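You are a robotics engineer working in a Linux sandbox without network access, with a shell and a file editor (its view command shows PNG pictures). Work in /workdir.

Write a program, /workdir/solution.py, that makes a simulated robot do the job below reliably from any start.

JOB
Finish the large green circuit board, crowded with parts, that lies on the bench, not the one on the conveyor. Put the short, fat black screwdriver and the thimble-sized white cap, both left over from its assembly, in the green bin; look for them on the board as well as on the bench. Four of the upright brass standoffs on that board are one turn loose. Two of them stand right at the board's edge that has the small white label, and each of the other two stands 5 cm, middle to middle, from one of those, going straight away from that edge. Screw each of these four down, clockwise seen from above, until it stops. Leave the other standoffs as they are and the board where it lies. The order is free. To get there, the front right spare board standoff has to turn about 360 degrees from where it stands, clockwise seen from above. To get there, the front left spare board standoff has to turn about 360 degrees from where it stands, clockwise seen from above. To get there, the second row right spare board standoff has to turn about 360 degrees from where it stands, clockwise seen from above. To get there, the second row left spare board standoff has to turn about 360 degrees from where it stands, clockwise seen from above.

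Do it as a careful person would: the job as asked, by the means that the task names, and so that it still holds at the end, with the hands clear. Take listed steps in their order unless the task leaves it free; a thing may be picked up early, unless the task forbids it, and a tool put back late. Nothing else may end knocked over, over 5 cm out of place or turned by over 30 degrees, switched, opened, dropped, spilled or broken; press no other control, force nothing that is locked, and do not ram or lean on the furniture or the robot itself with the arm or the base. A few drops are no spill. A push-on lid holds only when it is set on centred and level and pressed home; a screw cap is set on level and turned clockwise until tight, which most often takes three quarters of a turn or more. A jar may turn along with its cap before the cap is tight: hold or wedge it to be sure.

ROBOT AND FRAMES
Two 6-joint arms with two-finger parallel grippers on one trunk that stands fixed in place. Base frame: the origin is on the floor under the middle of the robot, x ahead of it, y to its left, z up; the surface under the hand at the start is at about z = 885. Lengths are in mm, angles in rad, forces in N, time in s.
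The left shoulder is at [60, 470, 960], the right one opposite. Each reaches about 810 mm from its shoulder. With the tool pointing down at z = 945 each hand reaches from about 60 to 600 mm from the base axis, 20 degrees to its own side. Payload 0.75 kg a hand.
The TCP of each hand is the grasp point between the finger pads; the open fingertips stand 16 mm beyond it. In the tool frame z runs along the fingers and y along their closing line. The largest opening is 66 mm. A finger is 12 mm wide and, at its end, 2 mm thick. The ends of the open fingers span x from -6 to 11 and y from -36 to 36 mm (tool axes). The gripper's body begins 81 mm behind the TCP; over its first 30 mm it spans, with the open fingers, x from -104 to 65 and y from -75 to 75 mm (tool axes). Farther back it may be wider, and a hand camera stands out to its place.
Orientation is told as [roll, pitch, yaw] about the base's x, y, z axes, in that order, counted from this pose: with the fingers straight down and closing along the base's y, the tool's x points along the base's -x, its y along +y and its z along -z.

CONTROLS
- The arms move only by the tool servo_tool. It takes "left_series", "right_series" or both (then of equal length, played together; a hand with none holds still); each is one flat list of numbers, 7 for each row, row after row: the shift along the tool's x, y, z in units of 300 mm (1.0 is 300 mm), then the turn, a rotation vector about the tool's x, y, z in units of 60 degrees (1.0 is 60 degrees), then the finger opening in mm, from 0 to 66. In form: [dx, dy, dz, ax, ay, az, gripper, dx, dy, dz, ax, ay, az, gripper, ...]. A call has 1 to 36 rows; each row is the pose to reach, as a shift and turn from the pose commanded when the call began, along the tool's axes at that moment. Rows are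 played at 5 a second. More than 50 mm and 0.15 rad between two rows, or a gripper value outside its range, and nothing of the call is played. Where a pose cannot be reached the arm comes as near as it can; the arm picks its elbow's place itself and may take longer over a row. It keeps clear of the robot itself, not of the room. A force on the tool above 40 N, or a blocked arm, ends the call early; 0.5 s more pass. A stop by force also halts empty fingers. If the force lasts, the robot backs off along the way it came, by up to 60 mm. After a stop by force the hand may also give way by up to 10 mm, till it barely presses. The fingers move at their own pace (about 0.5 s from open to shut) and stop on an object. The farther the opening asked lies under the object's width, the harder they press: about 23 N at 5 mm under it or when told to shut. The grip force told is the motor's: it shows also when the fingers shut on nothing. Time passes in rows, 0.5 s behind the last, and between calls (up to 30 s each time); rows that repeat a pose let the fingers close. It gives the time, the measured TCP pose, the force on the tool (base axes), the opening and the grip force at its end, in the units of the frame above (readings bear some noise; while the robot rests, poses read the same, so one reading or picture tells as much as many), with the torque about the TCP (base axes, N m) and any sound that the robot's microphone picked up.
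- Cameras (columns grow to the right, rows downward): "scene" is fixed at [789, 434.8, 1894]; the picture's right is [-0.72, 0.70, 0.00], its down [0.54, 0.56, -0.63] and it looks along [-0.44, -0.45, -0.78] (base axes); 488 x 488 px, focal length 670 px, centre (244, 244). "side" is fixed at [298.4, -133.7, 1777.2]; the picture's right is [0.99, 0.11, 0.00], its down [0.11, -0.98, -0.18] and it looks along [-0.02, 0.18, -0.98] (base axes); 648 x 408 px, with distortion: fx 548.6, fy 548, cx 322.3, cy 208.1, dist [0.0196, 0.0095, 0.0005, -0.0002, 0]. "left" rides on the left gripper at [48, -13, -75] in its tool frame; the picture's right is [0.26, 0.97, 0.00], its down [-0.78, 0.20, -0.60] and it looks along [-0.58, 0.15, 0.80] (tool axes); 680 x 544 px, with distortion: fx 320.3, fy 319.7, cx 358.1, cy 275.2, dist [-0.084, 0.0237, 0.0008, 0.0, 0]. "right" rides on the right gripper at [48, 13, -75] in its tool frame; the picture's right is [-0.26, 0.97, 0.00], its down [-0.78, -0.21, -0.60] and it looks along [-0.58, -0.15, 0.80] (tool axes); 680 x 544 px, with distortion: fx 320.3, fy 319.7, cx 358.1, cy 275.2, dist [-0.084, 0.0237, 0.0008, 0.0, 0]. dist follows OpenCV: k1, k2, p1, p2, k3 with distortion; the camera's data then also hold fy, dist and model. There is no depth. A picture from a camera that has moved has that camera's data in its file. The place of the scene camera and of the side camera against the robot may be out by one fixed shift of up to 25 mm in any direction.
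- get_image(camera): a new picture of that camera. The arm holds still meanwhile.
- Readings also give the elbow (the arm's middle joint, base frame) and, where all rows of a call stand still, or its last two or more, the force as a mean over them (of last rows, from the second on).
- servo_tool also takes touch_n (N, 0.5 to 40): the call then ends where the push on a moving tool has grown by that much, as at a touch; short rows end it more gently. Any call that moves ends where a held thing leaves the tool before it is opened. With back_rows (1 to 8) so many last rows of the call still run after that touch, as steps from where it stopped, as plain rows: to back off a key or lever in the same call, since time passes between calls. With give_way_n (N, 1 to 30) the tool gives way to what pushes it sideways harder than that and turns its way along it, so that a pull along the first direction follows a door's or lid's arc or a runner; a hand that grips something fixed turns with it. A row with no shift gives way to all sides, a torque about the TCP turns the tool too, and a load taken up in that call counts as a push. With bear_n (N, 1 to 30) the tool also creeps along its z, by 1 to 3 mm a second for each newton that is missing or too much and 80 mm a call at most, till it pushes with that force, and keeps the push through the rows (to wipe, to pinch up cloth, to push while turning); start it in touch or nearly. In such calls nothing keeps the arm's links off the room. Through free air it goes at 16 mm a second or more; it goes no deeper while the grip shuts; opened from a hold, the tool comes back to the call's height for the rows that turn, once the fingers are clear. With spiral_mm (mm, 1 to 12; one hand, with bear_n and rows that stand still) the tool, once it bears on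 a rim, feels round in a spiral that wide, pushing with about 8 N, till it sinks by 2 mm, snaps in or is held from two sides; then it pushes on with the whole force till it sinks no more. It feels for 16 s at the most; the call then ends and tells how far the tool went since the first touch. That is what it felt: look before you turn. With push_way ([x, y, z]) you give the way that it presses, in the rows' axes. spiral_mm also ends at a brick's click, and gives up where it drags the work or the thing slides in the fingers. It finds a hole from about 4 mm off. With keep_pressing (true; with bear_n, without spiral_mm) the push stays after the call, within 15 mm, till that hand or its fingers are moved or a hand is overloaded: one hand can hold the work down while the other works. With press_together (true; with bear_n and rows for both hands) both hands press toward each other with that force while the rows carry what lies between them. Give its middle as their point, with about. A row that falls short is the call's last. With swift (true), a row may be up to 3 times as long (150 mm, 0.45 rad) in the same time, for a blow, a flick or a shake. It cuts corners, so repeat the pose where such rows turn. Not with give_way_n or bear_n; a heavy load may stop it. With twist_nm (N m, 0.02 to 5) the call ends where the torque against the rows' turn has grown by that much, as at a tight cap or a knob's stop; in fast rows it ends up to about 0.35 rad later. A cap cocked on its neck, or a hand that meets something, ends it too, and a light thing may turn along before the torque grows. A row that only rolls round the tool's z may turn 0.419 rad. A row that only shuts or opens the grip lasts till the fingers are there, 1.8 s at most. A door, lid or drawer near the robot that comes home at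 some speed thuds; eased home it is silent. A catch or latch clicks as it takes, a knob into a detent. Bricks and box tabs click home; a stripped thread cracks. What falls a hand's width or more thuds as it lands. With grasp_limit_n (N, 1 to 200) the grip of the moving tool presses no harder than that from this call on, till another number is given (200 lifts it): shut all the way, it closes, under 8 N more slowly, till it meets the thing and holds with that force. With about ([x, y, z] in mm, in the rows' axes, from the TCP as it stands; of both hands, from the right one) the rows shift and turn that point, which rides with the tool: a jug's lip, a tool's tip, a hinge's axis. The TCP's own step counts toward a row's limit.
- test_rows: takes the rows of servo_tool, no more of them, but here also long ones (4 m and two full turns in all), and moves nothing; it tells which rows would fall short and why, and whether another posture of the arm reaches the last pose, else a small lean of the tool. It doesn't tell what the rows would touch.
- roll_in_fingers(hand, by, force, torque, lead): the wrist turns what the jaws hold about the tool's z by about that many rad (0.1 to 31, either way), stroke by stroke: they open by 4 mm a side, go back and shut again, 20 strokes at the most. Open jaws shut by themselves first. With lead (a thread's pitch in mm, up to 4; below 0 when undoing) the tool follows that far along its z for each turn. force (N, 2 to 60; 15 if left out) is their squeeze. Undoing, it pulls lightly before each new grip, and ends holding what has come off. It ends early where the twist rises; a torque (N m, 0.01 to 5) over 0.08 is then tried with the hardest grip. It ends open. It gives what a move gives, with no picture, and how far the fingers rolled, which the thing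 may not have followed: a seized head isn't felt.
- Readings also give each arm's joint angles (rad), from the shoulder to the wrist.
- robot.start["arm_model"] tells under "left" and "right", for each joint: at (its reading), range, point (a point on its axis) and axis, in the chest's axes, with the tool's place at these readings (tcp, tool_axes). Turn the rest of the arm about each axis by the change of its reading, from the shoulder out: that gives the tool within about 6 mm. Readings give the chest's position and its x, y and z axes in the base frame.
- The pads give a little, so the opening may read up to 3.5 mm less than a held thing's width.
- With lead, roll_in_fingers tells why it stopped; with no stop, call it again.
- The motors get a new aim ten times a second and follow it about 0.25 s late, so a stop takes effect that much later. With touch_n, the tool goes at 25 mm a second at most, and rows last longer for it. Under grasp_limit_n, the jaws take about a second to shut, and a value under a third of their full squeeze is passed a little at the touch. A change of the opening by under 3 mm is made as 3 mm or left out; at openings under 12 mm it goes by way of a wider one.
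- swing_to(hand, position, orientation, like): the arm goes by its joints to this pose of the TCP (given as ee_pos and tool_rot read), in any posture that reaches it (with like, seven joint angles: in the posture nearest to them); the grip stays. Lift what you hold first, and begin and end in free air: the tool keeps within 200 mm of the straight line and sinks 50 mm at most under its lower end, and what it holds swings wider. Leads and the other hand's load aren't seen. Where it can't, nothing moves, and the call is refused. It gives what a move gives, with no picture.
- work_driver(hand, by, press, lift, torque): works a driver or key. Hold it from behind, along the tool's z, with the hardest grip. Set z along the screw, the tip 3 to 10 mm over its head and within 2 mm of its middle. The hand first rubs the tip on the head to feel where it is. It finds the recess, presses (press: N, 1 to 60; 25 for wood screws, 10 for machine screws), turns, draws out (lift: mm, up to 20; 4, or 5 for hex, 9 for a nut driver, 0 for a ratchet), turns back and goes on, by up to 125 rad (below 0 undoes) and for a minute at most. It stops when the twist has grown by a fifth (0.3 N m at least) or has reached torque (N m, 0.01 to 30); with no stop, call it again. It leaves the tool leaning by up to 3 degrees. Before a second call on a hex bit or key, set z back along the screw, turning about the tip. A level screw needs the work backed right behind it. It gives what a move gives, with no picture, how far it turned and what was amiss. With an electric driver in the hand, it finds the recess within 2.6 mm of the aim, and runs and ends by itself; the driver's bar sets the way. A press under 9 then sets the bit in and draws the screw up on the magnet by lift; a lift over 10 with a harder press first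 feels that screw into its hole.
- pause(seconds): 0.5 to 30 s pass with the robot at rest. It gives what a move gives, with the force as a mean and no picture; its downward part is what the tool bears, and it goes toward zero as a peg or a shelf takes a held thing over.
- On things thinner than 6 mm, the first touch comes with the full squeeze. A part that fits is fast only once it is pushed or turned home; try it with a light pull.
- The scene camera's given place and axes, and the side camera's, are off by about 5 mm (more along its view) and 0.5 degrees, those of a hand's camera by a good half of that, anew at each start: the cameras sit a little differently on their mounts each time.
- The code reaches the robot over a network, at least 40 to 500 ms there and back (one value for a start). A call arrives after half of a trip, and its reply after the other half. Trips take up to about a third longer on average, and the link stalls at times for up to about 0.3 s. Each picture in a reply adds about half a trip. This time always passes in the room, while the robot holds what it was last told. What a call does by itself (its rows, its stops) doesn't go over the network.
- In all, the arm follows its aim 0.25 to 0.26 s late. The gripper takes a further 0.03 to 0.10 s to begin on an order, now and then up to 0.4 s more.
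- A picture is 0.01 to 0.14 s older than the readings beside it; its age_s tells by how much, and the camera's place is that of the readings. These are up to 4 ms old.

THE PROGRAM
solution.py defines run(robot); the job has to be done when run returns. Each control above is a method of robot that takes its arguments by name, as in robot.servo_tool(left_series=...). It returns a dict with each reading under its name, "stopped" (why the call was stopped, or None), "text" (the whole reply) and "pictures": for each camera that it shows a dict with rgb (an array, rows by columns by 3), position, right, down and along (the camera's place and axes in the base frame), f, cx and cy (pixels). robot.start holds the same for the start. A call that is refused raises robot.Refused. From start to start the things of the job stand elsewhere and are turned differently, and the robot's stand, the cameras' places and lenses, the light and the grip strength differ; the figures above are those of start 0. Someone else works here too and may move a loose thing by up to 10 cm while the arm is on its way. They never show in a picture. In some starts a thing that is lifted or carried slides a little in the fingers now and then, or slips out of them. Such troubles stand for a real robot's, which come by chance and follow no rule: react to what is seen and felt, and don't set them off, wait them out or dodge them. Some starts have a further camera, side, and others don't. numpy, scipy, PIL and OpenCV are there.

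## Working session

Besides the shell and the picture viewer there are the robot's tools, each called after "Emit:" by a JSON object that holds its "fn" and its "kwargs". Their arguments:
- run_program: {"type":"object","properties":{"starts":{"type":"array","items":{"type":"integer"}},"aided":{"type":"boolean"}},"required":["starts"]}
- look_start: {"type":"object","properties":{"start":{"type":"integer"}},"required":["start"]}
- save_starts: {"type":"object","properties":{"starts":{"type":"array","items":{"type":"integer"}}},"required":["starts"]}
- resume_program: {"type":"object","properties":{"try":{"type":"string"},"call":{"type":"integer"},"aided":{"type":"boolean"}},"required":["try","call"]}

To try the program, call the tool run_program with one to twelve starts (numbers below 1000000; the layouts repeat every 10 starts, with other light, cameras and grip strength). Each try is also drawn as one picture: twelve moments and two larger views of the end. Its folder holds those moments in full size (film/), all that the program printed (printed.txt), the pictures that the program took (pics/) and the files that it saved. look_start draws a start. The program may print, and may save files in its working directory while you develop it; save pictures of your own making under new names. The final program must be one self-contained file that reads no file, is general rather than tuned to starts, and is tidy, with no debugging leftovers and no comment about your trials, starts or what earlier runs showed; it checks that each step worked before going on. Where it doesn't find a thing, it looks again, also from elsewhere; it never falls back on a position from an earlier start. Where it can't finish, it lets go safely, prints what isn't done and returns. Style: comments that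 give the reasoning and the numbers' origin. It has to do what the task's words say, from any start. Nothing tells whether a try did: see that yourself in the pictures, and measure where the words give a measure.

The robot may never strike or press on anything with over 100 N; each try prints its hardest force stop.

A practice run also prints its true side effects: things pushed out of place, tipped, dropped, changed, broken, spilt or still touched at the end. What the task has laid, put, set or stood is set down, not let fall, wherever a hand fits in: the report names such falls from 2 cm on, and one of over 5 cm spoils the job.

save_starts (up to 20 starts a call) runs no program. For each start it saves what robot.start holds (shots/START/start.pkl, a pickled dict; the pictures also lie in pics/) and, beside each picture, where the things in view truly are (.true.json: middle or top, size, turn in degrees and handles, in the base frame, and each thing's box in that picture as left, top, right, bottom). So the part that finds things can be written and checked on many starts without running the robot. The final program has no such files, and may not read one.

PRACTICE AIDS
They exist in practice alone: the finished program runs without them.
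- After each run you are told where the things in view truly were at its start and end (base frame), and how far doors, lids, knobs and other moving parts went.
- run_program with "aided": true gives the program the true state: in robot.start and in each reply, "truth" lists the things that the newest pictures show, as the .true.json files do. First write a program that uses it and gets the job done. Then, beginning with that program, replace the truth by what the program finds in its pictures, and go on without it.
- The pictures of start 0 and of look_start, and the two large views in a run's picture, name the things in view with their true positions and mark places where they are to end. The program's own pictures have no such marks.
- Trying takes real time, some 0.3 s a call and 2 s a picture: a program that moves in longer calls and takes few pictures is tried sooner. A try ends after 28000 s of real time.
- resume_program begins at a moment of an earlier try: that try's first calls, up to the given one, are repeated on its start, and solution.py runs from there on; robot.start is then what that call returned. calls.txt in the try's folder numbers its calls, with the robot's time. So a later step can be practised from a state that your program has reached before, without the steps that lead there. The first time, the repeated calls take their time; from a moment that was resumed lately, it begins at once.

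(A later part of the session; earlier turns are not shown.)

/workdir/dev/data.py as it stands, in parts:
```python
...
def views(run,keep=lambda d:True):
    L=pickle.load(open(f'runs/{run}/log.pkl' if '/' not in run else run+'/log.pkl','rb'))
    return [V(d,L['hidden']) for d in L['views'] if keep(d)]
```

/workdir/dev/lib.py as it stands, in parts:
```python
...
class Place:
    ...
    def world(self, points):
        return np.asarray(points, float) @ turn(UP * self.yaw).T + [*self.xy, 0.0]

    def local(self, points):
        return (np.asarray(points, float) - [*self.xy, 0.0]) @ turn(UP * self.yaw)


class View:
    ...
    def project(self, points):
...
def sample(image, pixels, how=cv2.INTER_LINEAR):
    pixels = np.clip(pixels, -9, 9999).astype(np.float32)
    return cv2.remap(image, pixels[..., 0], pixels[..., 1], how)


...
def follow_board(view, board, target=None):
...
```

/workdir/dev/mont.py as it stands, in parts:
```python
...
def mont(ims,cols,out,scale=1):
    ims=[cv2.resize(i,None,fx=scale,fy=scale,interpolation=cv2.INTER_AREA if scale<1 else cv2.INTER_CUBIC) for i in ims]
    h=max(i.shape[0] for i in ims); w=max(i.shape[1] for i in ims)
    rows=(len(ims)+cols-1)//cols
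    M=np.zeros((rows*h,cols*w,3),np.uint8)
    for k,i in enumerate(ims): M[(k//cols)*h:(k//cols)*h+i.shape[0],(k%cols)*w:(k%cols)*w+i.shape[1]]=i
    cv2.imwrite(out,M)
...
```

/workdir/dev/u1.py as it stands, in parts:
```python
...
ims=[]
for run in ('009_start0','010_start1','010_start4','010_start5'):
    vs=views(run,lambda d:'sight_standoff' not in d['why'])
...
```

Emit:
{"fn": "run_program", "kwargs": {"starts": [2,3,6,7,8,9], "aided": true}}

```text
start 2: the program ran to its end; ended at 494 s after 318 calls; force stops 0; side effects: none; picture: runs/011_start2/film.png
truly, at the start (base frame, mm): stubby screwdriver middle [460.0, 70.0, 903.0], turned -90.0 degrees; green pass bin top [384.0, -114.0, 888.0], turned -92.0 degrees; front right spare board standoff middle [311.0, -8.0, 903.0], turned to 1080.0 degrees (shut 0.0, open 1440.0); front left spare board standoff middle [314.0, 147.0, 903.0], turned to 1080.0 degrees (shut 0.0, open 1440.0); second row right spare board standoff middle [364.0, -6.0, 903.0], turned to 1080.0 degrees (shut 0.0, open 1440.0); second row left spare board standoff middle [364.0, 152.0, 903.0], turned to 1080.0 degrees (shut 0.0, open 1440.0); white dust cap middle [523.0, -93.0, 894.0], turned 19.0 degrees; second row middle spare board standoff middle [341.0, 64.0, 902.0], turned to 1440.0 degrees (shut 0.0, open 1440.0); green pass bin middle [384.0, -116.0, 907.0], turned -92.0 degrees; third row left spare board standoff middle [414.0, 150.0, 902.0], turned to 1440.0 degrees (shut 0.0, open 1440.0); third row right spare board standoff middle [418.0, 64.0, 902.0], turned to 1440.0 degrees (shut 0.0, open 1440.0); spare circuit board middle [430.0, 100.0, 902.0], turned -90.0 degrees; left edge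 near spare board standoff middle [406.0, 208.0, 902.0], turned to 1440.0 degrees (shut 0.0, open 1440.0); left edge far spare board standoff middle [447.0, 208.0, 902.0], turned to 1440.0 degrees (shut 0.0, open 1440.0); rear left spare board standoff middle [529.0, 143.0, 902.0], turned to 1440.0 degrees (shut 0.0, open 1440.0); rear right spare board standoff middle [532.0, -8.0, 902.0], turned to 1440.0 degrees (shut 0.0, open 1440.0)
truly, at the end (base frame, mm): stubby screwdriver middle [398.0, -114.0, 904.0], turned 82.0 degrees; green pass bin top [386.0, -115.0, 888.0], turned -92.0 degrees; front right spare board standoff middle [309.0, -6.0, 902.0], turned to 1440.0 degrees (shut 0.0, open 1440.0); front left spare board standoff middle [315.0, 148.0, 902.0], turned to 1440.0 degrees (shut 0.0, open 1440.0); second row right spare board standoff middle [362.0, -6.0, 902.0], turned to 1440.0 degrees (shut 0.0, open 1440.0); second row left spare board standoff middle [365.0, 152.0, 902.0], turned to 1440.0 degrees (shut 0.0, open 1440.0); white dust cap middle [387.0, -50.0, 897.0], turned 75.0 degrees; left edge near spare board standoff middle [408.0, 207.0, 902.0], turned to 1440.0 degrees (shut 0.0, open 1440.0); left edge far spare board standoff middle [449.0, 206.0, 902.0], turned to 1440.0 degrees (shut 0.0, open 1440.0); third row left spare board standoff middle [416.0, 149.0, 902.0], turned to 1440.0 degrees (shut 0.0, open 1440.0); green pass bin middle [386.0, -116.0, 907.0], turned -92.0 degrees; second row middle spare board standoff middle [340.0, 65.0, 902.0], turned to 1440.0 degrees (shut 0.0, open 1440.0); spare circuit board middle [430.0, 99.0, 902.0], turned -91.0 degrees; third row right spare board standoff middle [417.0, 63.0,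 902.0], turned to 1440.0 degrees (shut 0.0, open 1440.0); rear left spare board standoff middle [530.0, 140.0, 902.0], turned to 1440.0 degrees (shut 0.0, open 1440.0); amber standoff driver middle [623.0, 380.0, 913.0], turned 180.0 degrees
truly, parts that move: front right spare board standoff turns from 0 (shut) to 1440 (open) degrees: 1080 at the start, 1080 to 1440 on the way, 1440 at the end; front left spare board standoff turns from 0 (shut) to 1440 (open) degrees: 1080 at the start, 1080 to 1440 on the way, 1440 at the end; second row right spare board standoff turns from 0 (shut) to 1440 (open) degrees: 1080 at the start, 1080 to 1440 on the way, 1440 at the end; second row left spare board standoff turns from 0 (shut) to 1440 (open) degrees: 1080 at the start, 1079.6 to 1440 on the way, 1440 at the end; second row middle spare board standoff turns from 0 (shut) to 1440 (open) degrees: 1440 at the start, 1440 to 1440 on the way, 1440 at the end; third row left spare board standoff turns from 0 (shut) to 1440 (open) degrees: 1440 at the start, 1440 to 1440 on the way, 1440 at the end; third row right spare board standoff turns from 0 (shut) to 1440 (open) degrees: 1440 at the start, 1440 to 1440 on the way, 1440 at the end; left edge near spare board standoff turns from 0 (shut) to 1440 (open) degrees: 1440 at the start, 1440 to 1440 on the way, 1440 at the end
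cal left [8, 8, 5, 4, 8] max 1.5 [-1.7  0.5 -0.4 -0.4  1.2 -1.1] [-12.1 -13.1   1.5   2.1  -2.8  -6. ]
cal right [8, 4, 4, 4] max 0.5 [ 1.8  0.1 -0.3 -1.7  0.5 -2.4] [ 9.8 -9.4 -0.6 -2.6 -1.5 -0.1]
front right 1440.0 [431.0, 101.0] -90.0 4/-3/6.5 7/-4/6.5 5/-3/6.5 6/-6/6.1 7/-1/6.1 7/-4/6.6 11/-4/6.1 8/-6/6.5
   ease stroke right 131 [362.1  -7.1 927.5] [-0.  -0.   2.5] calls 3
second row right 1440.0 [430.0, 101.0] -91.0 3/-4/6.8 3/-1/6.5 6/-2/6.5 6/-1/6.8 7/-6/6.8 5/0/6.5 11/-7/6.5 9/-2/6.6
front left 1440.0 [429.0, 102.0] -91.0 -4/-4/6.5 -9/-2/6.5 -0/-1/6.5 -10/0/6.8 -4/3/6.8 -4/2/6.5 -9/-5/6.8 -7/-3/6.8
second row left 1440.0 [430.0, 101.0] -91.0 -9/-4/6.8 -0/-3/6.6 -3/-3/6.6 -3/-8/6.6 -5/-4/6.8 -10/-5/6.6 -8/-2/6.8 -4/-2/6.8
cap direct 0.3439166912433223
   ease pick right 263 [524.6 -93.1 905.4] [-1.5  0.1 -1.2] calls 5
   moved white dust cap [523.0, -93.0, 894.0] -> [388.0, -66.0, 947.0] yaw 63.0 tilt 1
   ease set_down right 271 [387.  -71.7 909.4] [0.8 1.  2.3] calls 4
   moved white dust cap [388.0, -66.0, 947.0] -> [387.0, -68.0, 897.0] yaw 63.0 tilt 0
screwdriver direct 1.9743014499017402
   ease pick right 298 [455.3  89.6 914.1] [-2.   2.9  6.9] calls 7
   moved stubby screwdriver [461.0, 71.0, 903.0] -> [385.0, -117.0, 957.0] yaw 88.0 tilt 18
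   ease set_down right 309 [ 386.2 -147.6  918.5] [ 1.3 -0.8  5.2] calls 6
   moved white dust cap [387.0, -68.0, 897.0] -> [387.0, -50.0, 897.0] yaw 75.0 tilt 90
   moved stubby screwdriver [385.0, -117.0, 957.0] -> [398.0, -114.0, 904.0] yaw 82.0 tilt 22
cpu 9

start 3: the program ran to its end; ended at 628 s after 315 calls; force stops 0; side effects: none; picture: runs/011_start3/film.png
truly, at the start (base frame, mm): stubby screwdriver middle [410.0, 20.0, 903.0], turned -90.0 degrees; green pass bin top [282.0, -257.0, 888.0], turned 111.0 degrees; front right spare board standoff middle [261.0, -58.0, 903.0], turned to 1080.0 degrees (shut 0.0, open 1440.0); front left spare board standoff middle [264.0, 97.0, 903.0], turned to 1080.0 degrees (shut 0.0, open 1440.0); second row right spare board standoff middle [314.0, -56.0, 903.0], turned to 1080.0 degrees (shut 0.0, open 1440.0); second row left spare board standoff middle [314.0, 102.0, 903.0], turned to 1080.0 degrees (shut 0.0, open 1440.0); white dust cap middle [472.0, -130.0, 894.0], turned 65.0 degrees; green pass bin middle [281.0, -256.0, 907.0], turned 111.0 degrees; second row middle spare board standoff middle [291.0, 14.0, 902.0], turned to 1440.0 degrees (shut 0.0, open 1440.0); third row left spare board standoff middle [364.0, 100.0, 902.0], turned to 1440.0 degrees (shut 0.0, open 1440.0); left edge near spare board standoff middle [356.0, 158.0, 902.0], turned to 1440.0 degrees (shut 0.0, open 1440.0); third row right spare board standoff middle [368.0, 14.0, 902.0], turned to 1440.0 degrees (shut 0.0, open 1440.0); spare circuit board middle [380.0, 50.0, 902.0], turned -90.0 degrees; left edge far spare board standoff middle [397.0, 158.0, 902.0], turned to 1440.0 degrees (shut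 0.0, open 1440.0); rear left spare board standoff middle [479.0, 93.0, 902.0], turned to 1440.0 degrees (shut 0.0, open 1440.0); rear right spare board standoff middle [482.0, -58.0, 902.0], turned to 1440.0 degrees (shut 0.0, open 1440.0)
truly, at the end (base frame, mm): stubby screwdriver middle [286.0, -261.0, 904.0], turned -69.0 degrees; green pass bin top [282.0, -253.0, 888.0], turned 111.0 degrees; front right spare board standoff middle [259.0, -52.0, 902.0], turned to 1440.0 degrees (shut 0.0, open 1440.0); front left spare board standoff middle [265.0, 102.0, 902.0], turned to 1440.0 degrees (shut 0.0, open 1440.0); second row right spare board standoff middle [313.0, -52.0, 902.0], turned to 1440.0 degrees (shut 0.0, open 1440.0); second row left spare board standoff middle [315.0, 106.0, 902.0], turned to 1440.0 degrees (shut 0.0, open 1440.0); white dust cap middle [264.0, -204.0, 897.0], turned -48.0 degrees; green pass bin middle [282.0, -252.0, 907.0], turned 111.0 degrees; left edge near spare board standoff middle [358.0, 162.0, 902.0], turned to 1440.0 degrees (shut 0.0, open 1440.0); left edge far spare board standoff middle [399.0, 161.0, 902.0], turned to 1440.0 degrees (shut 0.0, open 1440.0); third row left spare board standoff middle [366.0, 103.0, 902.0], turned to 1440.0 degrees (shut 0.0, open 1440.0); amber standoff driver middle [573.0, 330.0, 913.0], turned -180.0 degrees; driver spindle middle [555.0, 445.0, 916.0], slid to -0.0 (shut 0.0, open 8.0); spare circuit board middle [380.0, 53.0, 902.0], turned -91.0 degrees; hexagon socket middle [555.0, 469.0, 916.0], turned to 0.0 degrees (shut 0.0, open 360.0); second row middle spare board standoff middle [291.0, 19.0, 902.0], turned to 1440.0 degrees (shut 0.0, open 1440.0)
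truly, parts that move: front right spare board standoff turns from 0 (shut) to 1440 (open) degrees: 1080 at the start, 1080 to 1440 on the way, 1440 at the end; front left spare board standoff turns from 0 (shut) to 1440 (open) degrees: 1080 at the start, 1080 to 1440 on the way, 1440 at the end; second row right spare board standoff turns from 0 (shut) to 1440 (open) degrees: 1080 at the start, 1080 to 1440 on the way, 1440 at the end; second row left spare board standoff turns from 0 (shut) to 1440 (open) degrees: 1080 at the start, 1079.9 to 1440 on the way, 1440 at the end; second row middle spare board standoff turns from 0 (shut) to 1440 (open) degrees: 1440 at the start, 1440 to 1440 on the way, 1440 at the end; third row left spare board standoff turns from 0 (shut) to 1440 (open) degrees: 1440 at the start, 1440 to 1440 on the way, 1440 at the end; left edge near spare board standoff turns from 0 (shut) to 1440 (open) degrees: 1440 at the start, 1440 to 1440 on the way, 1440 at the end; third row right spare board standoff turns from 0 (shut) to 1440 (open) degrees: 1440 at the start, 1440 to 1440 on the way, 1440 at the end
cal left [9, 8, 5, 4, 10] max 1.0 [-1.  -0.1 -0.  -0.5 -0.2 -1. ] [-13.3  -1.2  -0.8   1.5  -3.5  -5.7]
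cal right [8, 8, 7, 3, 6] max 0.9 [ 0.1  0.5 -0.3  2.   0.6 -1.4] [ 5.2 -3.3  1.7 -1.4 -1.9 -2.4]
front right 1440.0 [379.0, 50.0] -90.0 5/-6/6.5 4/-6/6.5 7/-11/6.5 6/-8/6.5 4/-2/6.5 0/1/6.5 3/-3/6.5 2/-10/6.5
second row right 1440.0 [379.0, 52.0] -91.0 6/-1/6.5 8/-9/6.5 -2/-4/6.5 3/-3/6.5 5/-4/6.5 6/-0/6.8 6/-4/6.8 6/-9/6.5
front left 1440.0 [379.0, 52.0] -91.0 -12/-11/6.8 -7/-11/6.8 -8/-10/6.5 -10/-3/6.5 -6/-7/6.8 -10/-7/6.5 -11/-9/6.8 -12/-9/6.8
second row left 1440.0 [380.0, 52.0] -91.0 -8/-8/6.8 -7/-5/6.8 -8/-2/6.8 -5/-6/6.8 -11/-5/6.8 -4/-7/6.8 -7/-3/6.5 -3/-2/6.5
cap direct 0.03606595807663236
   ease pick right 259 [ 472.7 -121.2  905. ] [0.7 0.6 1. ] calls 5
   moved white dust cap [472.0, -130.0, 894.0] -> [263.0, -206.0, 946.0] yaw -48.0 tilt 1
   ease set_down right 268 [ 264.8 -211.1  909. ] [0.9 0.8 0.4] calls 5
   moved white dust cap [263.0, -206.0, 946.0] -> [264.0, -207.0, 897.0] yaw -48.0 tilt 0
screwdriver direct 0.7908556947358256
   ease pick right 295 [405.   50.  915.2] [1.  0.9 4.7] calls 7
   moved stubby screwdriver [409.0, 22.0, 903.0] -> [279.0, -264.0, 952.0] yaw -69.0 tilt 4
   ease set_down right 306 [ 276.6 -236.9  917.8] [-0.   2.6  4.2] calls 7
   moved white dust cap [264.0, -207.0, 897.0] -> [264.0, -204.0, 897.0] yaw -48.0 tilt 0
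   moved stubby screwdriver [279.0, -264.0, 952.0] -> [286.0, -261.0, 904.0] yaw -69.0 tilt 0
   moved green pass bin [282.0, -255.0, 907.0] -> [282.0, -252.0, 907.0] yaw 111.0 tilt 0
cpu 9

start 6: the program ran to its end; ended at 497 s after 305 calls; force stops 0; side effects: none; picture: runs/011_start6/film.png
truly, at the start (base frame, mm): stubby screwdriver middle [410.0, 70.0, 903.0], turned -90.0 degrees; green pass bin top [319.0, -228.0, 888.0], turned 6.0 degrees; front right spare board standoff middle [261.0, -8.0, 903.0], turned to 1080.0 degrees (shut 0.0, open 1440.0); front left spare board standoff middle [264.0, 147.0, 903.0], turned to 1080.0 degrees (shut 0.0, open 1440.0); second row right spare board standoff middle [314.0, -6.0, 903.0], turned to 1080.0 degrees (shut 0.0, open 1440.0); second row left spare board standoff middle [314.0, 152.0, 903.0], turned to 1080.0 degrees (shut 0.0, open 1440.0); white dust cap middle [463.0, -58.0, 894.0], turned -33.0 degrees; second row middle spare board standoff middle [291.0, 64.0, 902.0], turned to 1440.0 degrees (shut 0.0, open 1440.0); third row left spare board standoff middle [364.0, 150.0, 902.0], turned to 1440.0 degrees (shut 0.0, open 1440.0); third row right spare board standoff middle [368.0, 64.0, 902.0], turned to 1440.0 degrees (shut 0.0, open 1440.0); green pass bin middle [320.0, -228.0, 907.0], turned 6.0 degrees; spare circuit board middle [380.0, 100.0, 902.0], turned -90.0 degrees; left edge near spare board standoff middle [356.0, 208.0, 902.0], turned to 1440.0 degrees (shut 0.0, open 1440.0); left edge far spare board standoff middle [397.0, 208.0, 902.0], turned to 1440.0 degrees (shut 0.0, open 1440.0); rear left spare board standoff middle [479.0, 143.0, 902.0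], turned to 1440.0 degrees (shut 0.0, open 1440.0); rear right spare board standoff middle [482.0, -8.0, 902.0], turned to 1440.0 degrees (shut 0.0, open 1440.0)
truly, at the end (base frame, mm): stubby screwdriver middle [309.0, -225.0, 910.0], turned -175.0 degrees; green pass bin top [321.0, -227.0, 888.0], turned 6.0 degrees; front right spare board standoff middle [263.0, -5.0, 902.0], turned to 1440.0 degrees (shut 0.0, open 1440.0); front left spare board standoff middle [267.0, 150.0, 902.0], turned to 1440.0 degrees (shut 0.0, open 1440.0); second row right spare board standoff middle [316.0, -3.0, 902.0], turned to 1440.0 degrees (shut 0.0, open 1440.0); second row left spare board standoff middle [317.0, 155.0, 902.0], turned to 1440.0 degrees (shut 0.0, open 1440.0); white dust cap middle [276.0, -230.0, 897.0], turned 109.0 degrees; green pass bin middle [322.0, -226.0, 907.0], turned 6.0 degrees; left edge near spare board standoff middle [360.0, 210.0, 902.0], turned to 1440.0 degrees (shut 0.0, open 1440.0); left edge far spare board standoff middle [401.0, 210.0, 902.0], turned to 1440.0 degrees (shut 0.0, open 1440.0); third row left spare board standoff middle [368.0, 152.0, 902.0], turned to 1440.0 degrees (shut 0.0, open 1440.0); spare circuit board middle [383.0, 102.0, 902.0], turned -90.0 degrees; amber standoff driver middle [573.0, 380.0, 913.0], turned 180.0 degrees; second row middle spare board standoff middle [294.0, 67.0, 902.0], turned to 1440.0 degrees (shut 0.0, open 1440.0); rear left spare board standoff middle [482.0, 145.0, 902.0], turned to 1440.0 degrees (shut 0.0, open 1440.0); third row right spare board standoff middle [371.0, 66.0, 902.0], turned to 1440.0 degrees (shut 0.0, open 1440.0)
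truly, parts that move: front right spare board standoff turns from 0 (shut) to 1440 (open) degrees: 1080 at the start, 1080 to 1440 on the way, 1440 at the end; front left spare board standoff turns from 0 (shut) to 1440 (open) degrees: 1080 at the start, 1080 to 1440 on the way, 1440 at the end; second row right spare board standoff turns from 0 (shut) to 1440 (open) degrees: 1080 at the start, 1080 to 1440 on the way, 1440 at the end; second row left spare board standoff turns from 0 (shut) to 1440 (open) degrees: 1080 at the start, 1079.9 to 1440 on the way, 1440 at the end; second row middle spare board standoff turns from 0 (shut) to 1440 (open) degrees: 1440 at the start, 1440 to 1440 on the way, 1440 at the end; third row left spare board standoff turns from 0 (shut) to 1440 (open) degrees: 1440 at the start, 1440 to 1440 on the way, 1440 at the end; third row right spare board standoff turns from 0 (shut) to 1440 (open) degrees: 1440 at the start, 1440 to 1440 on the way, 1440 at the end; left edge near spare board standoff turns from 0 (shut) to 1440 (open) degrees: 1440 at the start, 1440 to 1440 on the way, 1440 at the end
cal left [9, 7, 4, 5, 7] max 0.6 [-1.3  0.3 -0.4 -1.   1.8 -1. ] [-13.7 -19.4   0.2  -4.2   1.2  -1.1]
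cal right [8, 10, 8, 5, 6] max 1.4 [ 1.8  1.6 -1.3 -3.   0.6 -0.1] [ -0.5 -19.    3.7  -1.7  -1.6   0.2]
front right 1440.0 [379.0, 101.0] -90.0 6/-7/6.5 6/-4/6.7 10/-4/6.3 7/-2/6.7 8/-4/6.7 11/-8/6.5 12/-9/6.5 7/-8/6.3
second row right 1440.0 [379.0, 102.0] -90.0 5/-2/6.5 13/-3/6.5 13/-4/6.7 10/-5/6.7 9/-4/6.5 6/-5/6.5 6/-7/6.7 8/-2/6.7
front left 1440.0 [380.0, 102.0] -90.0 -5/-1/6.5 -8/-1/6.7 -6/0/6.7 -3/4/6.7 -3/1/6.5 -9/-8/6.5 -9/-8/6.7 -3/1/6.7
second row left 1440.0 [381.0, 102.0] -90.0 -9/-10/6.8 -10/-12/6.8 -9/-7/6.8 -8/-5/6.8 -8/-5/6.8 -12/-7/6.8 -8/-1/6.8 -8/0/6.8
cap direct 0.22523989450416115
   ease pick right 250 [458.1 -67.4 905.4] [ 0.4  0.1 -0.5] calls 4
   moved white dust cap [463.0, -58.0, 894.0] -> [274.0, -231.0, 947.0] yaw 108.0 tilt 1
   ease set_down right 258 [ 269.3 -245.8  909.4] [0.3 0.8 1. ] calls 4
   moved white dust cap [274.0, -231.0, 947.0] -> [274.0, -231.0, 897.0] yaw 108.0 tilt 0
screwdriver direct 1.5540118143535522
   ease pick right 285 [401.9  83.2 914.7] [2.9 0.6 3.9] calls 7
   moved stubby screwdriver [412.0, 73.0, 903.0] -> [309.0, -225.0, 960.0] yaw -176.0 tilt 14
   ease set_down right 296 [ 332.5 -238.2  918.6] [1.4 1.3 5.8] calls 7
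   moved stubby screwdriver [309.0, -225.0, 960.0] -> [309.0, -225.0, 910.0] yaw -175.0 tilt 11
   moved green pass bin [320.0, -228.0, 907.0] -> [322.0, -226.0, 907.0] yaw 6.0 tilt 0
cpu 9

start 7: the program ran to its end; ended at 521 s after 315 calls; force stops 0; side effects: none; picture: runs/011_start7/film.png
truly, at the start (base frame, mm): stubby screwdriver middle [460.0, 70.0, 903.0], turned -90.0 degrees; green pass bin top [423.0, -225.0, 888.0], turned 119.0 degrees; front right spare board standoff middle [311.0, -8.0, 903.0], turned to 1080.0 degrees (shut 0.0, open 1440.0); front left spare board standoff middle [314.0, 147.0, 903.0], turned to 1080.0 degrees (shut 0.0, open 1440.0); second row right spare board standoff middle [364.0, -6.0, 903.0], turned to 1080.0 degrees (shut 0.0, open 1440.0); second row left spare board standoff middle [364.0, 152.0, 903.0], turned to 1080.0 degrees (shut 0.0, open 1440.0); white dust cap middle [510.0, -53.0, 894.0], turned -88.0 degrees; second row middle spare board standoff middle [341.0, 64.0, 902.0], turned to 1440.0 degrees (shut 0.0, open 1440.0); third row left spare board standoff middle [414.0, 150.0, 902.0], turned to 1440.0 degrees (shut 0.0, open 1440.0); third row right spare board standoff middle [418.0, 64.0, 902.0], turned to 1440.0 degrees (shut 0.0, open 1440.0); spare circuit board middle [430.0, 100.0, 902.0], turned -90.0 degrees; left edge near spare board standoff middle [406.0, 208.0, 902.0], turned to 1440.0 degrees (shut 0.0, open 1440.0); green pass bin middle [422.0, -224.0, 907.0], turned 119.0 degrees; left edge far spare board standoff middle [447.0, 208.0, 902.0], turned to 1440.0 degrees (shut 0.0, open 1440.0); rear left spare board standoff middle [529.0, 143.0,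 902.0], turned to 1440.0 degrees (shut 0.0, open 1440.0); rear right spare board standoff middle [532.0, -8.0, 902.0], turned to 1440.0 degrees (shut 0.0, open 1440.0)
truly, at the end (base frame, mm): stubby screwdriver middle [432.0, -242.0, 904.0], turned -63.0 degrees; green pass bin top [423.0, -223.0, 888.0], turned 119.0 degrees; front right spare board standoff middle [308.0, -8.0, 902.0], turned to 1440.0 degrees (shut 0.0, open 1440.0); front left spare board standoff middle [312.0, 146.0, 902.0], turned to 1440.0 degrees (shut 0.0, open 1440.0); second row right spare board standoff middle [361.0, -7.0, 902.0], turned to 1440.0 degrees (shut 0.0, open 1440.0); second row left spare board standoff middle [362.0, 151.0, 902.0], turned to 1440.0 degrees (shut 0.0, open 1440.0); white dust cap middle [401.0, -180.0, 897.0], turned -11.0 degrees; left edge near spare board standoff middle [405.0, 206.0, 902.0], turned to 1440.0 degrees (shut 0.0, open 1440.0); green pass bin middle [422.0, -222.0, 907.0], turned 119.0 degrees; left edge far spare board standoff middle [446.0, 206.0, 902.0], turned to 1440.0 degrees (shut 0.0, open 1440.0); third row left spare board standoff middle [413.0, 148.0, 902.0], turned to 1440.0 degrees (shut 0.0, open 1440.0); second row middle spare board standoff middle [338.0, 63.0, 902.0], turned to 1440.0 degrees (shut 0.0, open 1440.0); spare circuit board middle [428.0, 98.0, 902.0], turned -91.0 degrees; third row right spare board standoff middle [415.0, 62.0, 902.0], turned to 1440.0 degrees (shut 0.0, open 1440.0); rear left spare board standoff middle [527.0, 141.0, 902.0], turned to 1440.0 degrees (shut 0.0, open 1440.0)
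truly, parts that move: front right spare board standoff turns from 0 (shut) to 1440 (open) degrees: 1080 at the start, 1080 to 1440 on the way, 1440 at the end; front left spare board standoff turns from 0 (shut) to 1440 (open) degrees: 1080 at the start, 1080 to 1440 on the way, 1440 at the end; second row right spare board standoff turns from 0 (shut) to 1440 (open) degrees: 1080 at the start, 1080 to 1440 on the way, 1440 at the end; second row left spare board standoff turns from 0 (shut) to 1440 (open) degrees: 1080 at the start, 1080 to 1440 on the way, 1440 at the end; second row middle spare board standoff turns from 0 (shut) to 1440 (open) degrees: 1440 at the start, 1440 to 1440 on the way, 1440 at the end; third row left spare board standoff turns from 0 (shut) to 1440 (open) degrees: 1440 at the start, 1440 to 1440 on the way, 1440 at the end; third row right spare board standoff turns from 0 (shut) to 1440 (open) degrees: 1440 at the start, 1440 to 1440 on the way, 1440 at the end; left edge near spare board standoff turns from 0 (shut) to 1440 (open) degrees: 1440 at the start, 1440 to 1440 on the way, 1440 at the end
cal left [9, 7, 4, 3, 8] max 1.3 [-1.9  0.3 -0.5 -1.8 -0.8 -1.8] [-27.3 -11.8  -1.    0.1   1.5   3.4]
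cal right [7, 4, 3, 4] max 1.0 [ 2.2  0.8 -0.1 -0.2  0.7 -2.1] [ 17.  -10.8   3.4  -2.7  -0.8  -1.8]
front right 1440.0 [430.0, 100.0] -90.0 10/1/6.2 9/-5/6.2 5/-6/6.2 7/-5/6.2 11/-3/6.2 4/-3/6.2 13/-8/6.2 9/-4/6.2
second row right 1440.0 [428.0, 100.0] -90.0 7/-1/6.2 10/-4/6.2 9/0/6.2 7/-6/6.2 10/-4/6.2 6/-5/6.2 13/-10/6.2 9/-11/6.2
front left 1440.0 [428.0, 101.0] -91.0 -2/-1/6.6 -3/-4/6.6 -4/2/6.6 -3/-3/6.6 -4/-1/6.6 -6/-3/6.6 -7/-8/6.6 -8/-2/6.6
second row left 1440.0 [428.0, 101.0] -91.0 -8/-2/6.6 -9/-5/6.6 -8/-9/6.6 -5/-4/6.6 -8/-5/6.6 -6/-5/6.6 -11/-6/6.6 1/1/6.6
cap direct 0.41888149201900726
   ease pick right 261 [507.2 -44.5 905.2] [0.3 0.  0.1] calls 5
   moved white dust cap [510.0, -53.0, 894.0] -> [403.0, -181.0, 950.0] yaw -11.0 tilt 0
   ease set_down right 269 [ 404.9 -178.9  909.2] [-0.4  0.5 -0.6] calls 4
   moved white dust cap [403.0, -181.0, 950.0] -> [401.0, -182.0, 897.0] yaw -11.0 tilt 0
screwdriver direct 1.979707269552615
   ease pick right 296 [446.6  99.4 914.1] [-1.5  2.4  4.1] calls 7
   moved stubby screwdriver [458.0, 72.0, 903.0] -> [432.0, -237.0, 960.0] yaw -58.0 tilt 19
   ease set_down right 306 [ 421.4 -205.6  918.5] [1.  0.2 2.5] calls 6
   moved stubby screwdriver [432.0, -237.0, 960.0] -> [432.0, -242.0, 904.0] yaw -63.0 tilt 0
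cpu 9

start 8: the program ran to its end; ended at 525 s after 327 calls; force stops 0; side effects: none; picture: runs/011_start8/film.png
truly, at the start (base frame, mm): stubby screwdriver middle [460.0, 20.0, 903.0], turned -90.0 degrees; green pass bin top [331.0, -285.0, 888.0], turned -87.0 degrees; front right spare board standoff middle [311.0, -58.0, 903.0], turned to 1080.0 degrees (shut 0.0, open 1440.0); front left spare board standoff middle [314.0, 97.0, 903.0], turned to 1080.0 degrees (shut 0.0, open 1440.0); second row right spare board standoff middle [364.0, -56.0, 903.0], turned to 1080.0 degrees (shut 0.0, open 1440.0); second row left spare board standoff middle [364.0, 102.0, 903.0], turned to 1080.0 degrees (shut 0.0, open 1440.0); white dust cap middle [520.0, -214.0, 894.0], turned 2.0 degrees; second row middle spare board standoff middle [341.0, 14.0, 902.0], turned to 1440.0 degrees (shut 0.0, open 1440.0); green pass bin middle [331.0, -286.0, 907.0], turned -87.0 degrees; third row left spare board standoff middle [414.0, 100.0, 902.0], turned to 1440.0 degrees (shut 0.0, open 1440.0); third row right spare board standoff middle [418.0, 14.0, 902.0], turned to 1440.0 degrees (shut 0.0, open 1440.0); spare circuit board middle [430.0, 50.0, 902.0], turned -90.0 degrees; left edge near spare board standoff middle [406.0, 158.0, 902.0], turned to 1440.0 degrees (shut 0.0, open 1440.0); left edge far spare board standoff middle [447.0, 158.0, 902.0], turned to 1440.0 degrees (shut 0.0, open 1440.0); rear left spare board standoff middle [529.0, 93.0, 902.0], turned to 1440.0 degrees (shut 0.0, open 1440.0); rear right spare board standoff middle [532.0, -58.0, 902.0], turned to 1440.0 degrees (shut 0.0, open 1440.0)
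truly, at the end (base frame, mm): stubby screwdriver middle [333.0, -277.0, 910.0], turned 93.0 degrees; green pass bin top [333.0, -284.0, 888.0], turned -87.0 degrees; front right spare board standoff middle [311.0, -51.0, 902.0], turned to 1440.0 degrees (shut 0.0, open 1440.0); front left spare board standoff middle [316.0, 103.0, 902.0], turned to 1440.0 degrees (shut 0.0, open 1440.0); second row right spare board standoff middle [364.0, -50.0, 902.0], turned to 1440.0 degrees (shut 0.0, open 1440.0); second row left spare board standoff middle [366.0, 108.0, 902.0], turned to 1440.0 degrees (shut 0.0, open 1440.0); white dust cap middle [333.0, -235.0, 897.0], turned 70.0 degrees; green pass bin middle [333.0, -286.0, 907.0], turned -87.0 degrees; left edge near spare board standoff middle [409.0, 163.0, 902.0], turned to 1440.0 degrees (shut 0.0, open 1440.0); left edge far spare board standoff middle [450.0, 163.0, 902.0], turned to 1440.0 degrees (shut 0.0, open 1440.0); third row left spare board standoff middle [417.0, 105.0, 902.0], turned to 1440.0 degrees (shut 0.0, open 1440.0); amber standoff driver middle [623.0, 330.0, 913.0], turned -180.0 degrees; driver spindle middle [605.0, 445.0, 916.0], slid to -0.0 (shut 0.0, open 8.0); hexagon socket middle [605.0, 469.0, 916.0], turned to 0.0 degrees (shut 0.0, open 360.0); second row middle spare board standoff middle [342.0, 20.0, 902.0], turned to 1440.0 degrees (shut 0.0, open 1440.0); spare circuit board middle [431.0, 55.0, 902.0], turned -91.0 degrees
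truly, parts that move: front right spare board standoff turns from 0 (shut) to 1440 (open) degrees: 1080 at the start, 1080 to 1440 on the way, 1440 at the end; front left spare board standoff turns from 0 (shut) to 1440 (open) degrees: 1080 at the start, 1080 to 1440 on the way, 1440 at the end; second row right spare board standoff turns from 0 (shut) to 1440 (open) degrees: 1080 at the start, 1080 to 1440 on the way, 1440 at the end; second row left spare board standoff turns from 0 (shut) to 1440 (open) degrees: 1080 at the start, 1080 to 1440 on the way, 1440 at the end; second row middle spare board standoff turns from 0 (shut) to 1440 (open) degrees: 1440 at the start, 1440 to 1440 on the way, 1440 at the end; third row left spare board standoff turns from 0 (shut) to 1440 (open) degrees: 1440 at the start, 1440 to 1440 on the way, 1440 at the end; third row right spare board standoff turns from 0 (shut) to 1440 (open) degrees: 1440 at the start, 1440 to 1440 on the way, 1440 at the end; left edge near spare board standoff turns from 0 (shut) to 1440 (open) degrees: 1440 at the start, 1440 to 1440 on the way, 1440 at the end
cal left [10, 7, 5, 3, 8] max 1.1 [-3.6  0.2 -0.1 -4.2  2.9 -3.6] [-40.9 -54.2  -0.3  -2.7   4.6   0.4]
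cal right [6, 8, 7, 5, 5] max 0.7 [ 4.2  0.1 -0.1  1.8  2.1  0.9] [ 35.1 -51.4   1.   -1.8   1.3   5.5]
front right 1440.0 [430.0, 50.0] -90.0 7/-4/6.7 12/-7/6.5 6/-8/6.7 5/-2/6.2 4/-6/6.2 6/-7/6.2 8/-7/6.5 8/-9/6.2
second row right 1440.0 [430.0, 51.0] -90.0 4/-0/6.5 12/-10/6.5 9/-5/6.5 2/-6/6.5 5/-6/6.7 9/-3/6.7 14/-7/6.5 4/-8/6.5
   ease stroke left 174 [293.4  70.5 929.6] [-1.4  2.4 -0.7] calls 5
front left 1440.0 [430.0, 53.0] -91.0 -5/-8/6.7 -8/-2/6.7 -5/0/6.7 -3/-1/6.7 -9/-8/6.7 -4/-8/6.7 -12/-5/6.7 -9/-10/6.7
   ease stroke left 229 [343.8  79.2 928.8] [-3.2  1.3 -1.8] calls 5
second row left 1440.0 [431.0, 52.0] -91.0 -10/-4/6.7 -5/-3/6.7 -8/-9/6.7 -8/1/6.7 -8/-5/6.7 -3/-9/6.7 -8/-11/6.7 -12/-11/6.7
cap direct 0.00032149185525810476
   ease pick right 271 [ 527.1 -223.8  905. ] [-0.3 -0.1  0.2] calls 4
   moved white dust cap [520.0, -214.0, 894.0] -> [327.0, -237.0, 947.0] yaw 70.0 tilt 0
   ease set_down right 279 [ 334.9 -261.9  909. ] [ 0.4  0.1 -0. ] calls 4
   moved white dust cap [327.0, -237.0, 947.0] -> [328.0, -237.0, 897.0] yaw 70.0 tilt 0
screwdriver direct 1.1923659607986323
   ease pick right 306 [443.5  24.9 914.4] [1.8 2.  5.6] calls 7
   moved stubby screwdriver [460.0, 22.0, 903.0] -> [328.0, -277.0, 957.0] yaw 94.0 tilt 13
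   ease set_down right 318 [ 343.7 -326.9  918.5] [4.6 1.  3.8] calls 7
   moved white dust cap [328.0, -237.0, 897.0] -> [333.0, -235.0, 897.0] yaw 70.0 tilt 1
   moved stubby screwdriver [328.0, -277.0, 957.0] -> [333.0, -277.0, 910.0] yaw 93.0 tilt 11
cpu 9

start 9: the program ran to its end; ended at 482 s after 303 calls; force stops 0; side effects: none; picture: runs/011_start9/film.png
truly, at the start (base frame, mm): stubby screwdriver middle [410.0, 20.0, 903.0], turned -90.0 degrees; green pass bin top [397.0, -197.0, 888.0], turned 7.0 degrees; front right spare board standoff middle [261.0, -58.0, 903.0], turned to 1080.0 degrees (shut 0.0, open 1440.0); front left spare board standoff middle [264.0, 97.0, 903.0], turned to 1080.0 degrees (shut 0.0, open 1440.0); second row right spare board standoff middle [314.0, -56.0, 903.0], turned to 1080.0 degrees (shut 0.0, open 1440.0); second row left spare board standoff middle [314.0, 102.0, 903.0], turned to 1080.0 degrees (shut 0.0, open 1440.0); white dust cap middle [438.0, -88.0, 894.0], turned -103.0 degrees; second row middle spare board standoff middle [291.0, 14.0, 902.0], turned to 1440.0 degrees (shut 0.0, open 1440.0); third row left spare board standoff middle [364.0, 100.0, 902.0], turned to 1440.0 degrees (shut 0.0, open 1440.0); third row right spare board standoff middle [368.0, 14.0, 902.0], turned to 1440.0 degrees (shut 0.0, open 1440.0); spare circuit board middle [380.0, 50.0, 902.0], turned -90.0 degrees; left edge near spare board standoff middle [356.0, 158.0, 902.0], turned to 1440.0 degrees (shut 0.0, open 1440.0); left edge far spare board standoff middle [397.0, 158.0, 902.0], turned to 1440.0 degrees (shut 0.0, open 1440.0); green pass bin middle [398.0, -197.0, 907.0], turned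 7.0 degrees; rear left spare board standoff middle [479.0, 93.0, 902.0], turned to 1440.0 degrees (shut 0.0, open 1440.0); rear right spare board standoff middle [482.0, -58.0, 902.0], turned to 1440.0 degrees (shut 0.0, open 1440.0)
truly, at the end (base frame, mm): stubby screwdriver middle [419.0, -197.0, 904.0], turned -172.0 degrees; green pass bin top [397.0, -197.0, 888.0], turned 7.0 degrees; front right spare board standoff middle [259.0, -55.0, 902.0], turned to 1440.0 degrees (shut 0.0, open 1440.0); front left spare board standoff middle [263.0, 99.0, 902.0], turned to 1440.0 degrees (shut 0.0, open 1440.0); second row right spare board standoff middle [312.0, -55.0, 902.0], turned to 1440.0 degrees (shut 0.0, open 1440.0); second row left spare board standoff middle [314.0, 103.0, 902.0], turned to 1440.0 degrees (shut 0.0, open 1440.0); white dust cap middle [350.0, -205.0, 897.0], turned -171.0 degrees; green pass bin middle [398.0, -197.0, 907.0], turned 7.0 degrees; left edge near spare board standoff middle [356.0, 159.0, 902.0], turned to 1440.0 degrees (shut 0.0, open 1440.0); left edge far spare board standoff middle [397.0, 159.0, 902.0], turned to 1440.0 degrees (shut 0.0, open 1440.0); third row left spare board standoff middle [364.0, 101.0, 902.0], turned to 1440.0 degrees (shut 0.0, open 1440.0); amber standoff driver middle [573.0, 330.0, 913.0], turned 180.0 degrees; spare circuit board middle [379.0, 51.0, 902.0], turned -91.0 degrees; rear left spare board standoff middle [478.0, 93.0, 902.0], turned to 1440.0 degrees (shut 0.0, open 1440.0); second row middle spare board standoff middle [290.0, 16.0, 902.0], turned to 1440.0 degrees (shut 0.0, open 1440.0); third row right spare board standoff middle [367.0, 15.0, 902.0], turned to 1440.0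 degrees (shut 0.0, open 1440.0)
truly, parts that move: front right spare board standoff turns from 0 (shut) to 1440 (open) degrees: 1080 at the start, 1080 to 1440 on the way, 1440 at the end; front left spare board standoff turns from 0 (shut) to 1440 (open) degrees: 1080 at the start, 1080 to 1440 on the way, 1440 at the end; second row right spare board standoff turns from 0 (shut) to 1440 (open) degrees: 1080 at the start, 1080 to 1440 on the way, 1440 at the end; second row left spare board standoff turns from 0 (shut) to 1440 (open) degrees: 1080 at the start, 1080 to 1440 on the way, 1440 at the end; second row middle spare board standoff turns from 0 (shut) to 1440 (open) degrees: 1440 at the start, 1440 to 1440 on the way, 1440 at the end; third row left spare board standoff turns from 0 (shut) to 1440 (open) degrees: 1440 at the start, 1440 to 1440 on the way, 1440 at the end; third row right spare board standoff turns from 0 (shut) to 1440 (open) degrees: 1440 at the start, 1440 to 1440 on the way, 1440 at the end; left edge near spare board standoff turns from 0 (shut) to 1440 (open) degrees: 1440 at the start, 1440 to 1440 on the way, 1440 at the end
cal left [10, 7, 5, 4, 8] max 1.3 [ 1.1 -0.1 -0.6 -3.6 -0.6  0.3] [-22.3  -4.5  -2.9  -2.9   1.8  -0.9]
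cal right [10, 9, 7, 5, 7] max 0.7 [-0.7 -0.5  0.2  2.5 -0.2  0.6] [-16.9  -1.7  -0.6   2.2   2.4  -6.1]
front right 1440.0 [380.0, 49.0] -90.0 9/2/6.6 7/1/6.3 8/-4/6.3 11/-1/5.9 6/0/6.3 6/0/5.9 6/-6/5.9 10/-8/5.9
second row right 1440.0 [379.0, 50.0] -90.0 8/-2/6.3 7/-13/6.3 6/-6/6.3 7/-7/6.3 7/-10/6.3 6/-3/6.3 11/-7/6.3 9/-14/6.3
   ease stroke left 150 [244.9  97.7 928.8] [ 0.1 -1.2  1.7] calls 5
front left 1440.0 [378.0, 51.0] -90.0 -8/-5/6.6 -8/-9/6.6 -8/-7/6.6 -8/-11/6.6 -10/-6/6.6 -10/-8/6.6 -12/-10/6.6 -10/-8/6.6
second row left 1440.0 [379.0, 50.0] -91.0 -8/-9/6.6 -7/1/6.6 -4/-1/6.6 -6/-2/6.6 -8/-3/6.6 -9/-5/6.6 -11/-9/6.6 -9/-7/6.3
cap direct 0.08290375988351782
   ease pick right 253 [421.6 -86.7 905.2] [ 0.1  0.7 -0.6] calls 4
   moved white dust cap [438.0, -88.0, 894.0] -> [352.0, -203.0, 952.0] yaw -171.0 tilt 0
   ease set_down right 261 [ 336.5 -204.1  909.2] [-1.  -0.8 -1.5] calls 4
   moved white dust cap [352.0, -203.0, 952.0] -> [350.0, -205.0, 897.0] yaw -171.0 tilt 0
screwdriver direct 0.8425416229425308
   ease pick right 286 [390.8  41.4 915.2] [-0.6  0.7  0.5] calls 5
   moved stubby screwdriver [409.0, 20.0, 903.0] -> [422.0, -196.0, 962.0] yaw -172.0 tilt 5
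   ease set_down right 294 [ 425.1 -192.6  917.8] [ 0.1 -0.3  0.3] calls 4
   moved stubby screwdriver [422.0, -196.0, 962.0] -> [419.0, -197.0, 904.0] yaw -172.0 tilt 0
cpu 9
```

```bash
cd /workdir; cat > dev/u2.py <<'E'
import sys; sys.path.insert(0,'dev')
from data import *; from lib import *; from mont import mont
ims=[]
for run in ('011_start2','011_start3','011_start6','011_start9'):
    vs=views(run,lambda d:'pick' in d['why'] or 'to_bin' in d['why'])
    ims+=[v.rgb.astype(np.uint8)[:420,60:620,::-1] for v in vs[-2:]]
mont(ims,4,'v/a.png',0.85)
E
python dev/u2.py
```

```text
(no output)
```

View /workdir/v/a.png

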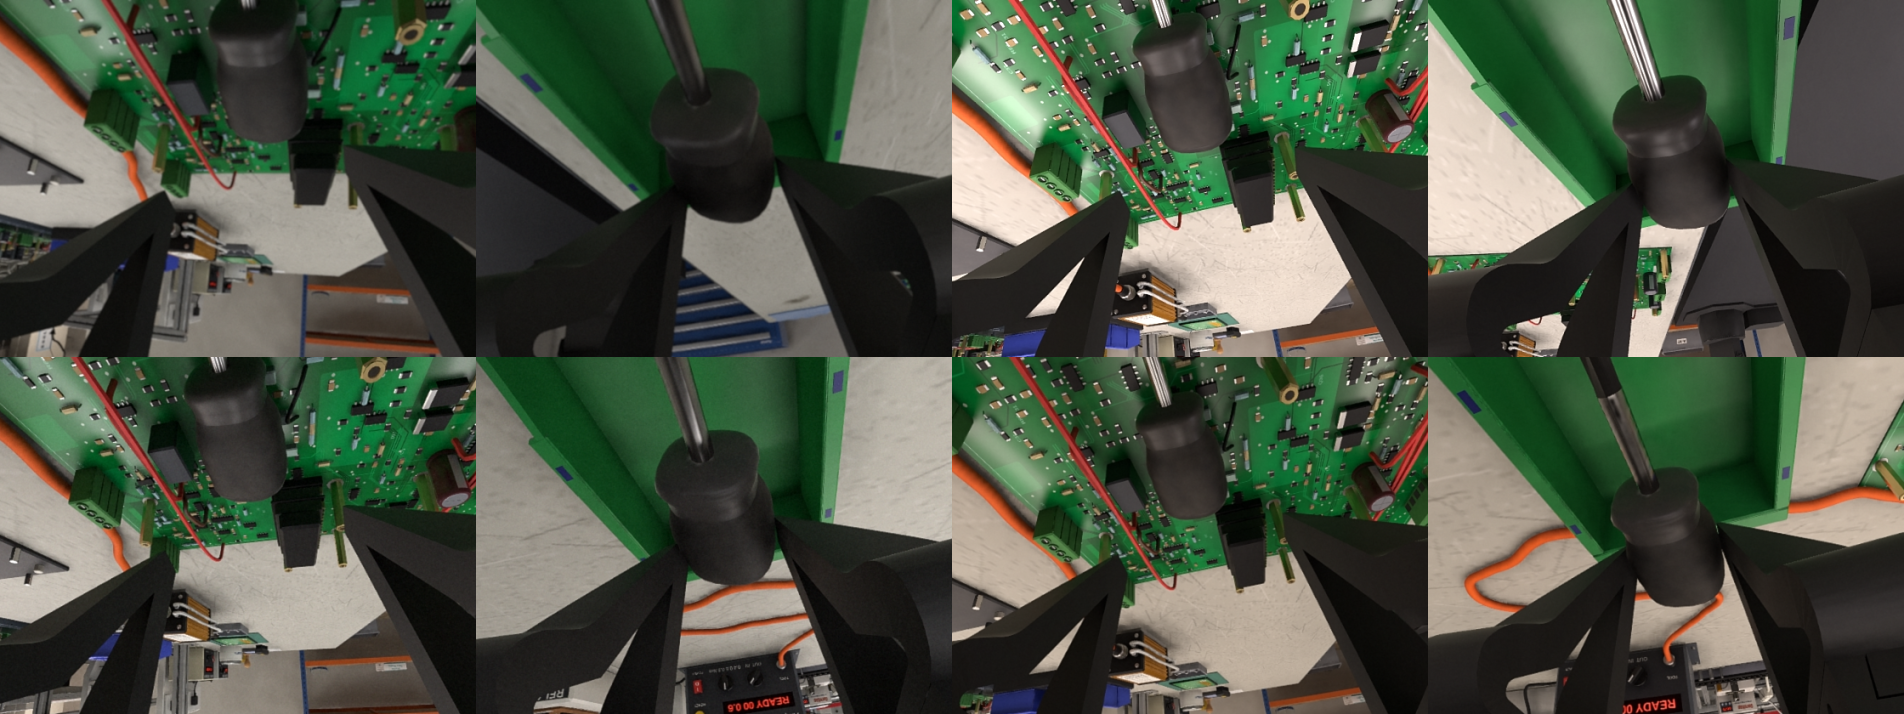

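```bash
cd /workdir; cat > dev/u3.py <<'E'
import sys; sys.path.insert(0,'dev')
from data import *; from lib import *; from mont import mont
ims=[]
z=float(sys.argv[1])
for run,ns in (('010_start4',(6,12,377,380)),('011_start3',(4,6,8,17))):
  for v in views(run,lambda d:d['n'] in ns):
    f=follow_board(v,v.board); B=f[0] if f else v.board
    t=np.arange(-40,140,.4); u,w=np.meshgrid(t,np.arange(115,-115,-.4))
    P=B.world(np.dstack([u,w,0*u+z]))
    im=np.clip(sample(v.image,v.project(P),cv2.INTER_CUBIC),0,1.2)/1.2
    im=(255*im**.6).astype(np.uint8)[...,::-1].copy()
    for a in range(-40,140,20):
        x=int((a+40)/.4); cv2.line(im,(x,0),(x,8),(0,255,255)); cv2.putText(im,str(a),(x-8,20),0,.35,(0,255,255))
        for b in range(-100,115,20):
            y=int((115-b)/.4); cv2.circle(im,(x,y),1,(255,255,0),-1)
            if a==-40: cv2.putText(im,str(b),(4,y+4),0,.35,(0,255,255))
    cv2.putText(im,str(np.round(B.local(v.c))),(20,560),0,.5,(255,0,255))
    ims.append(im)
mont(ims,4,'v/a.png',1)
E
python dev/u3.py 903
```

```text
(no output)
```

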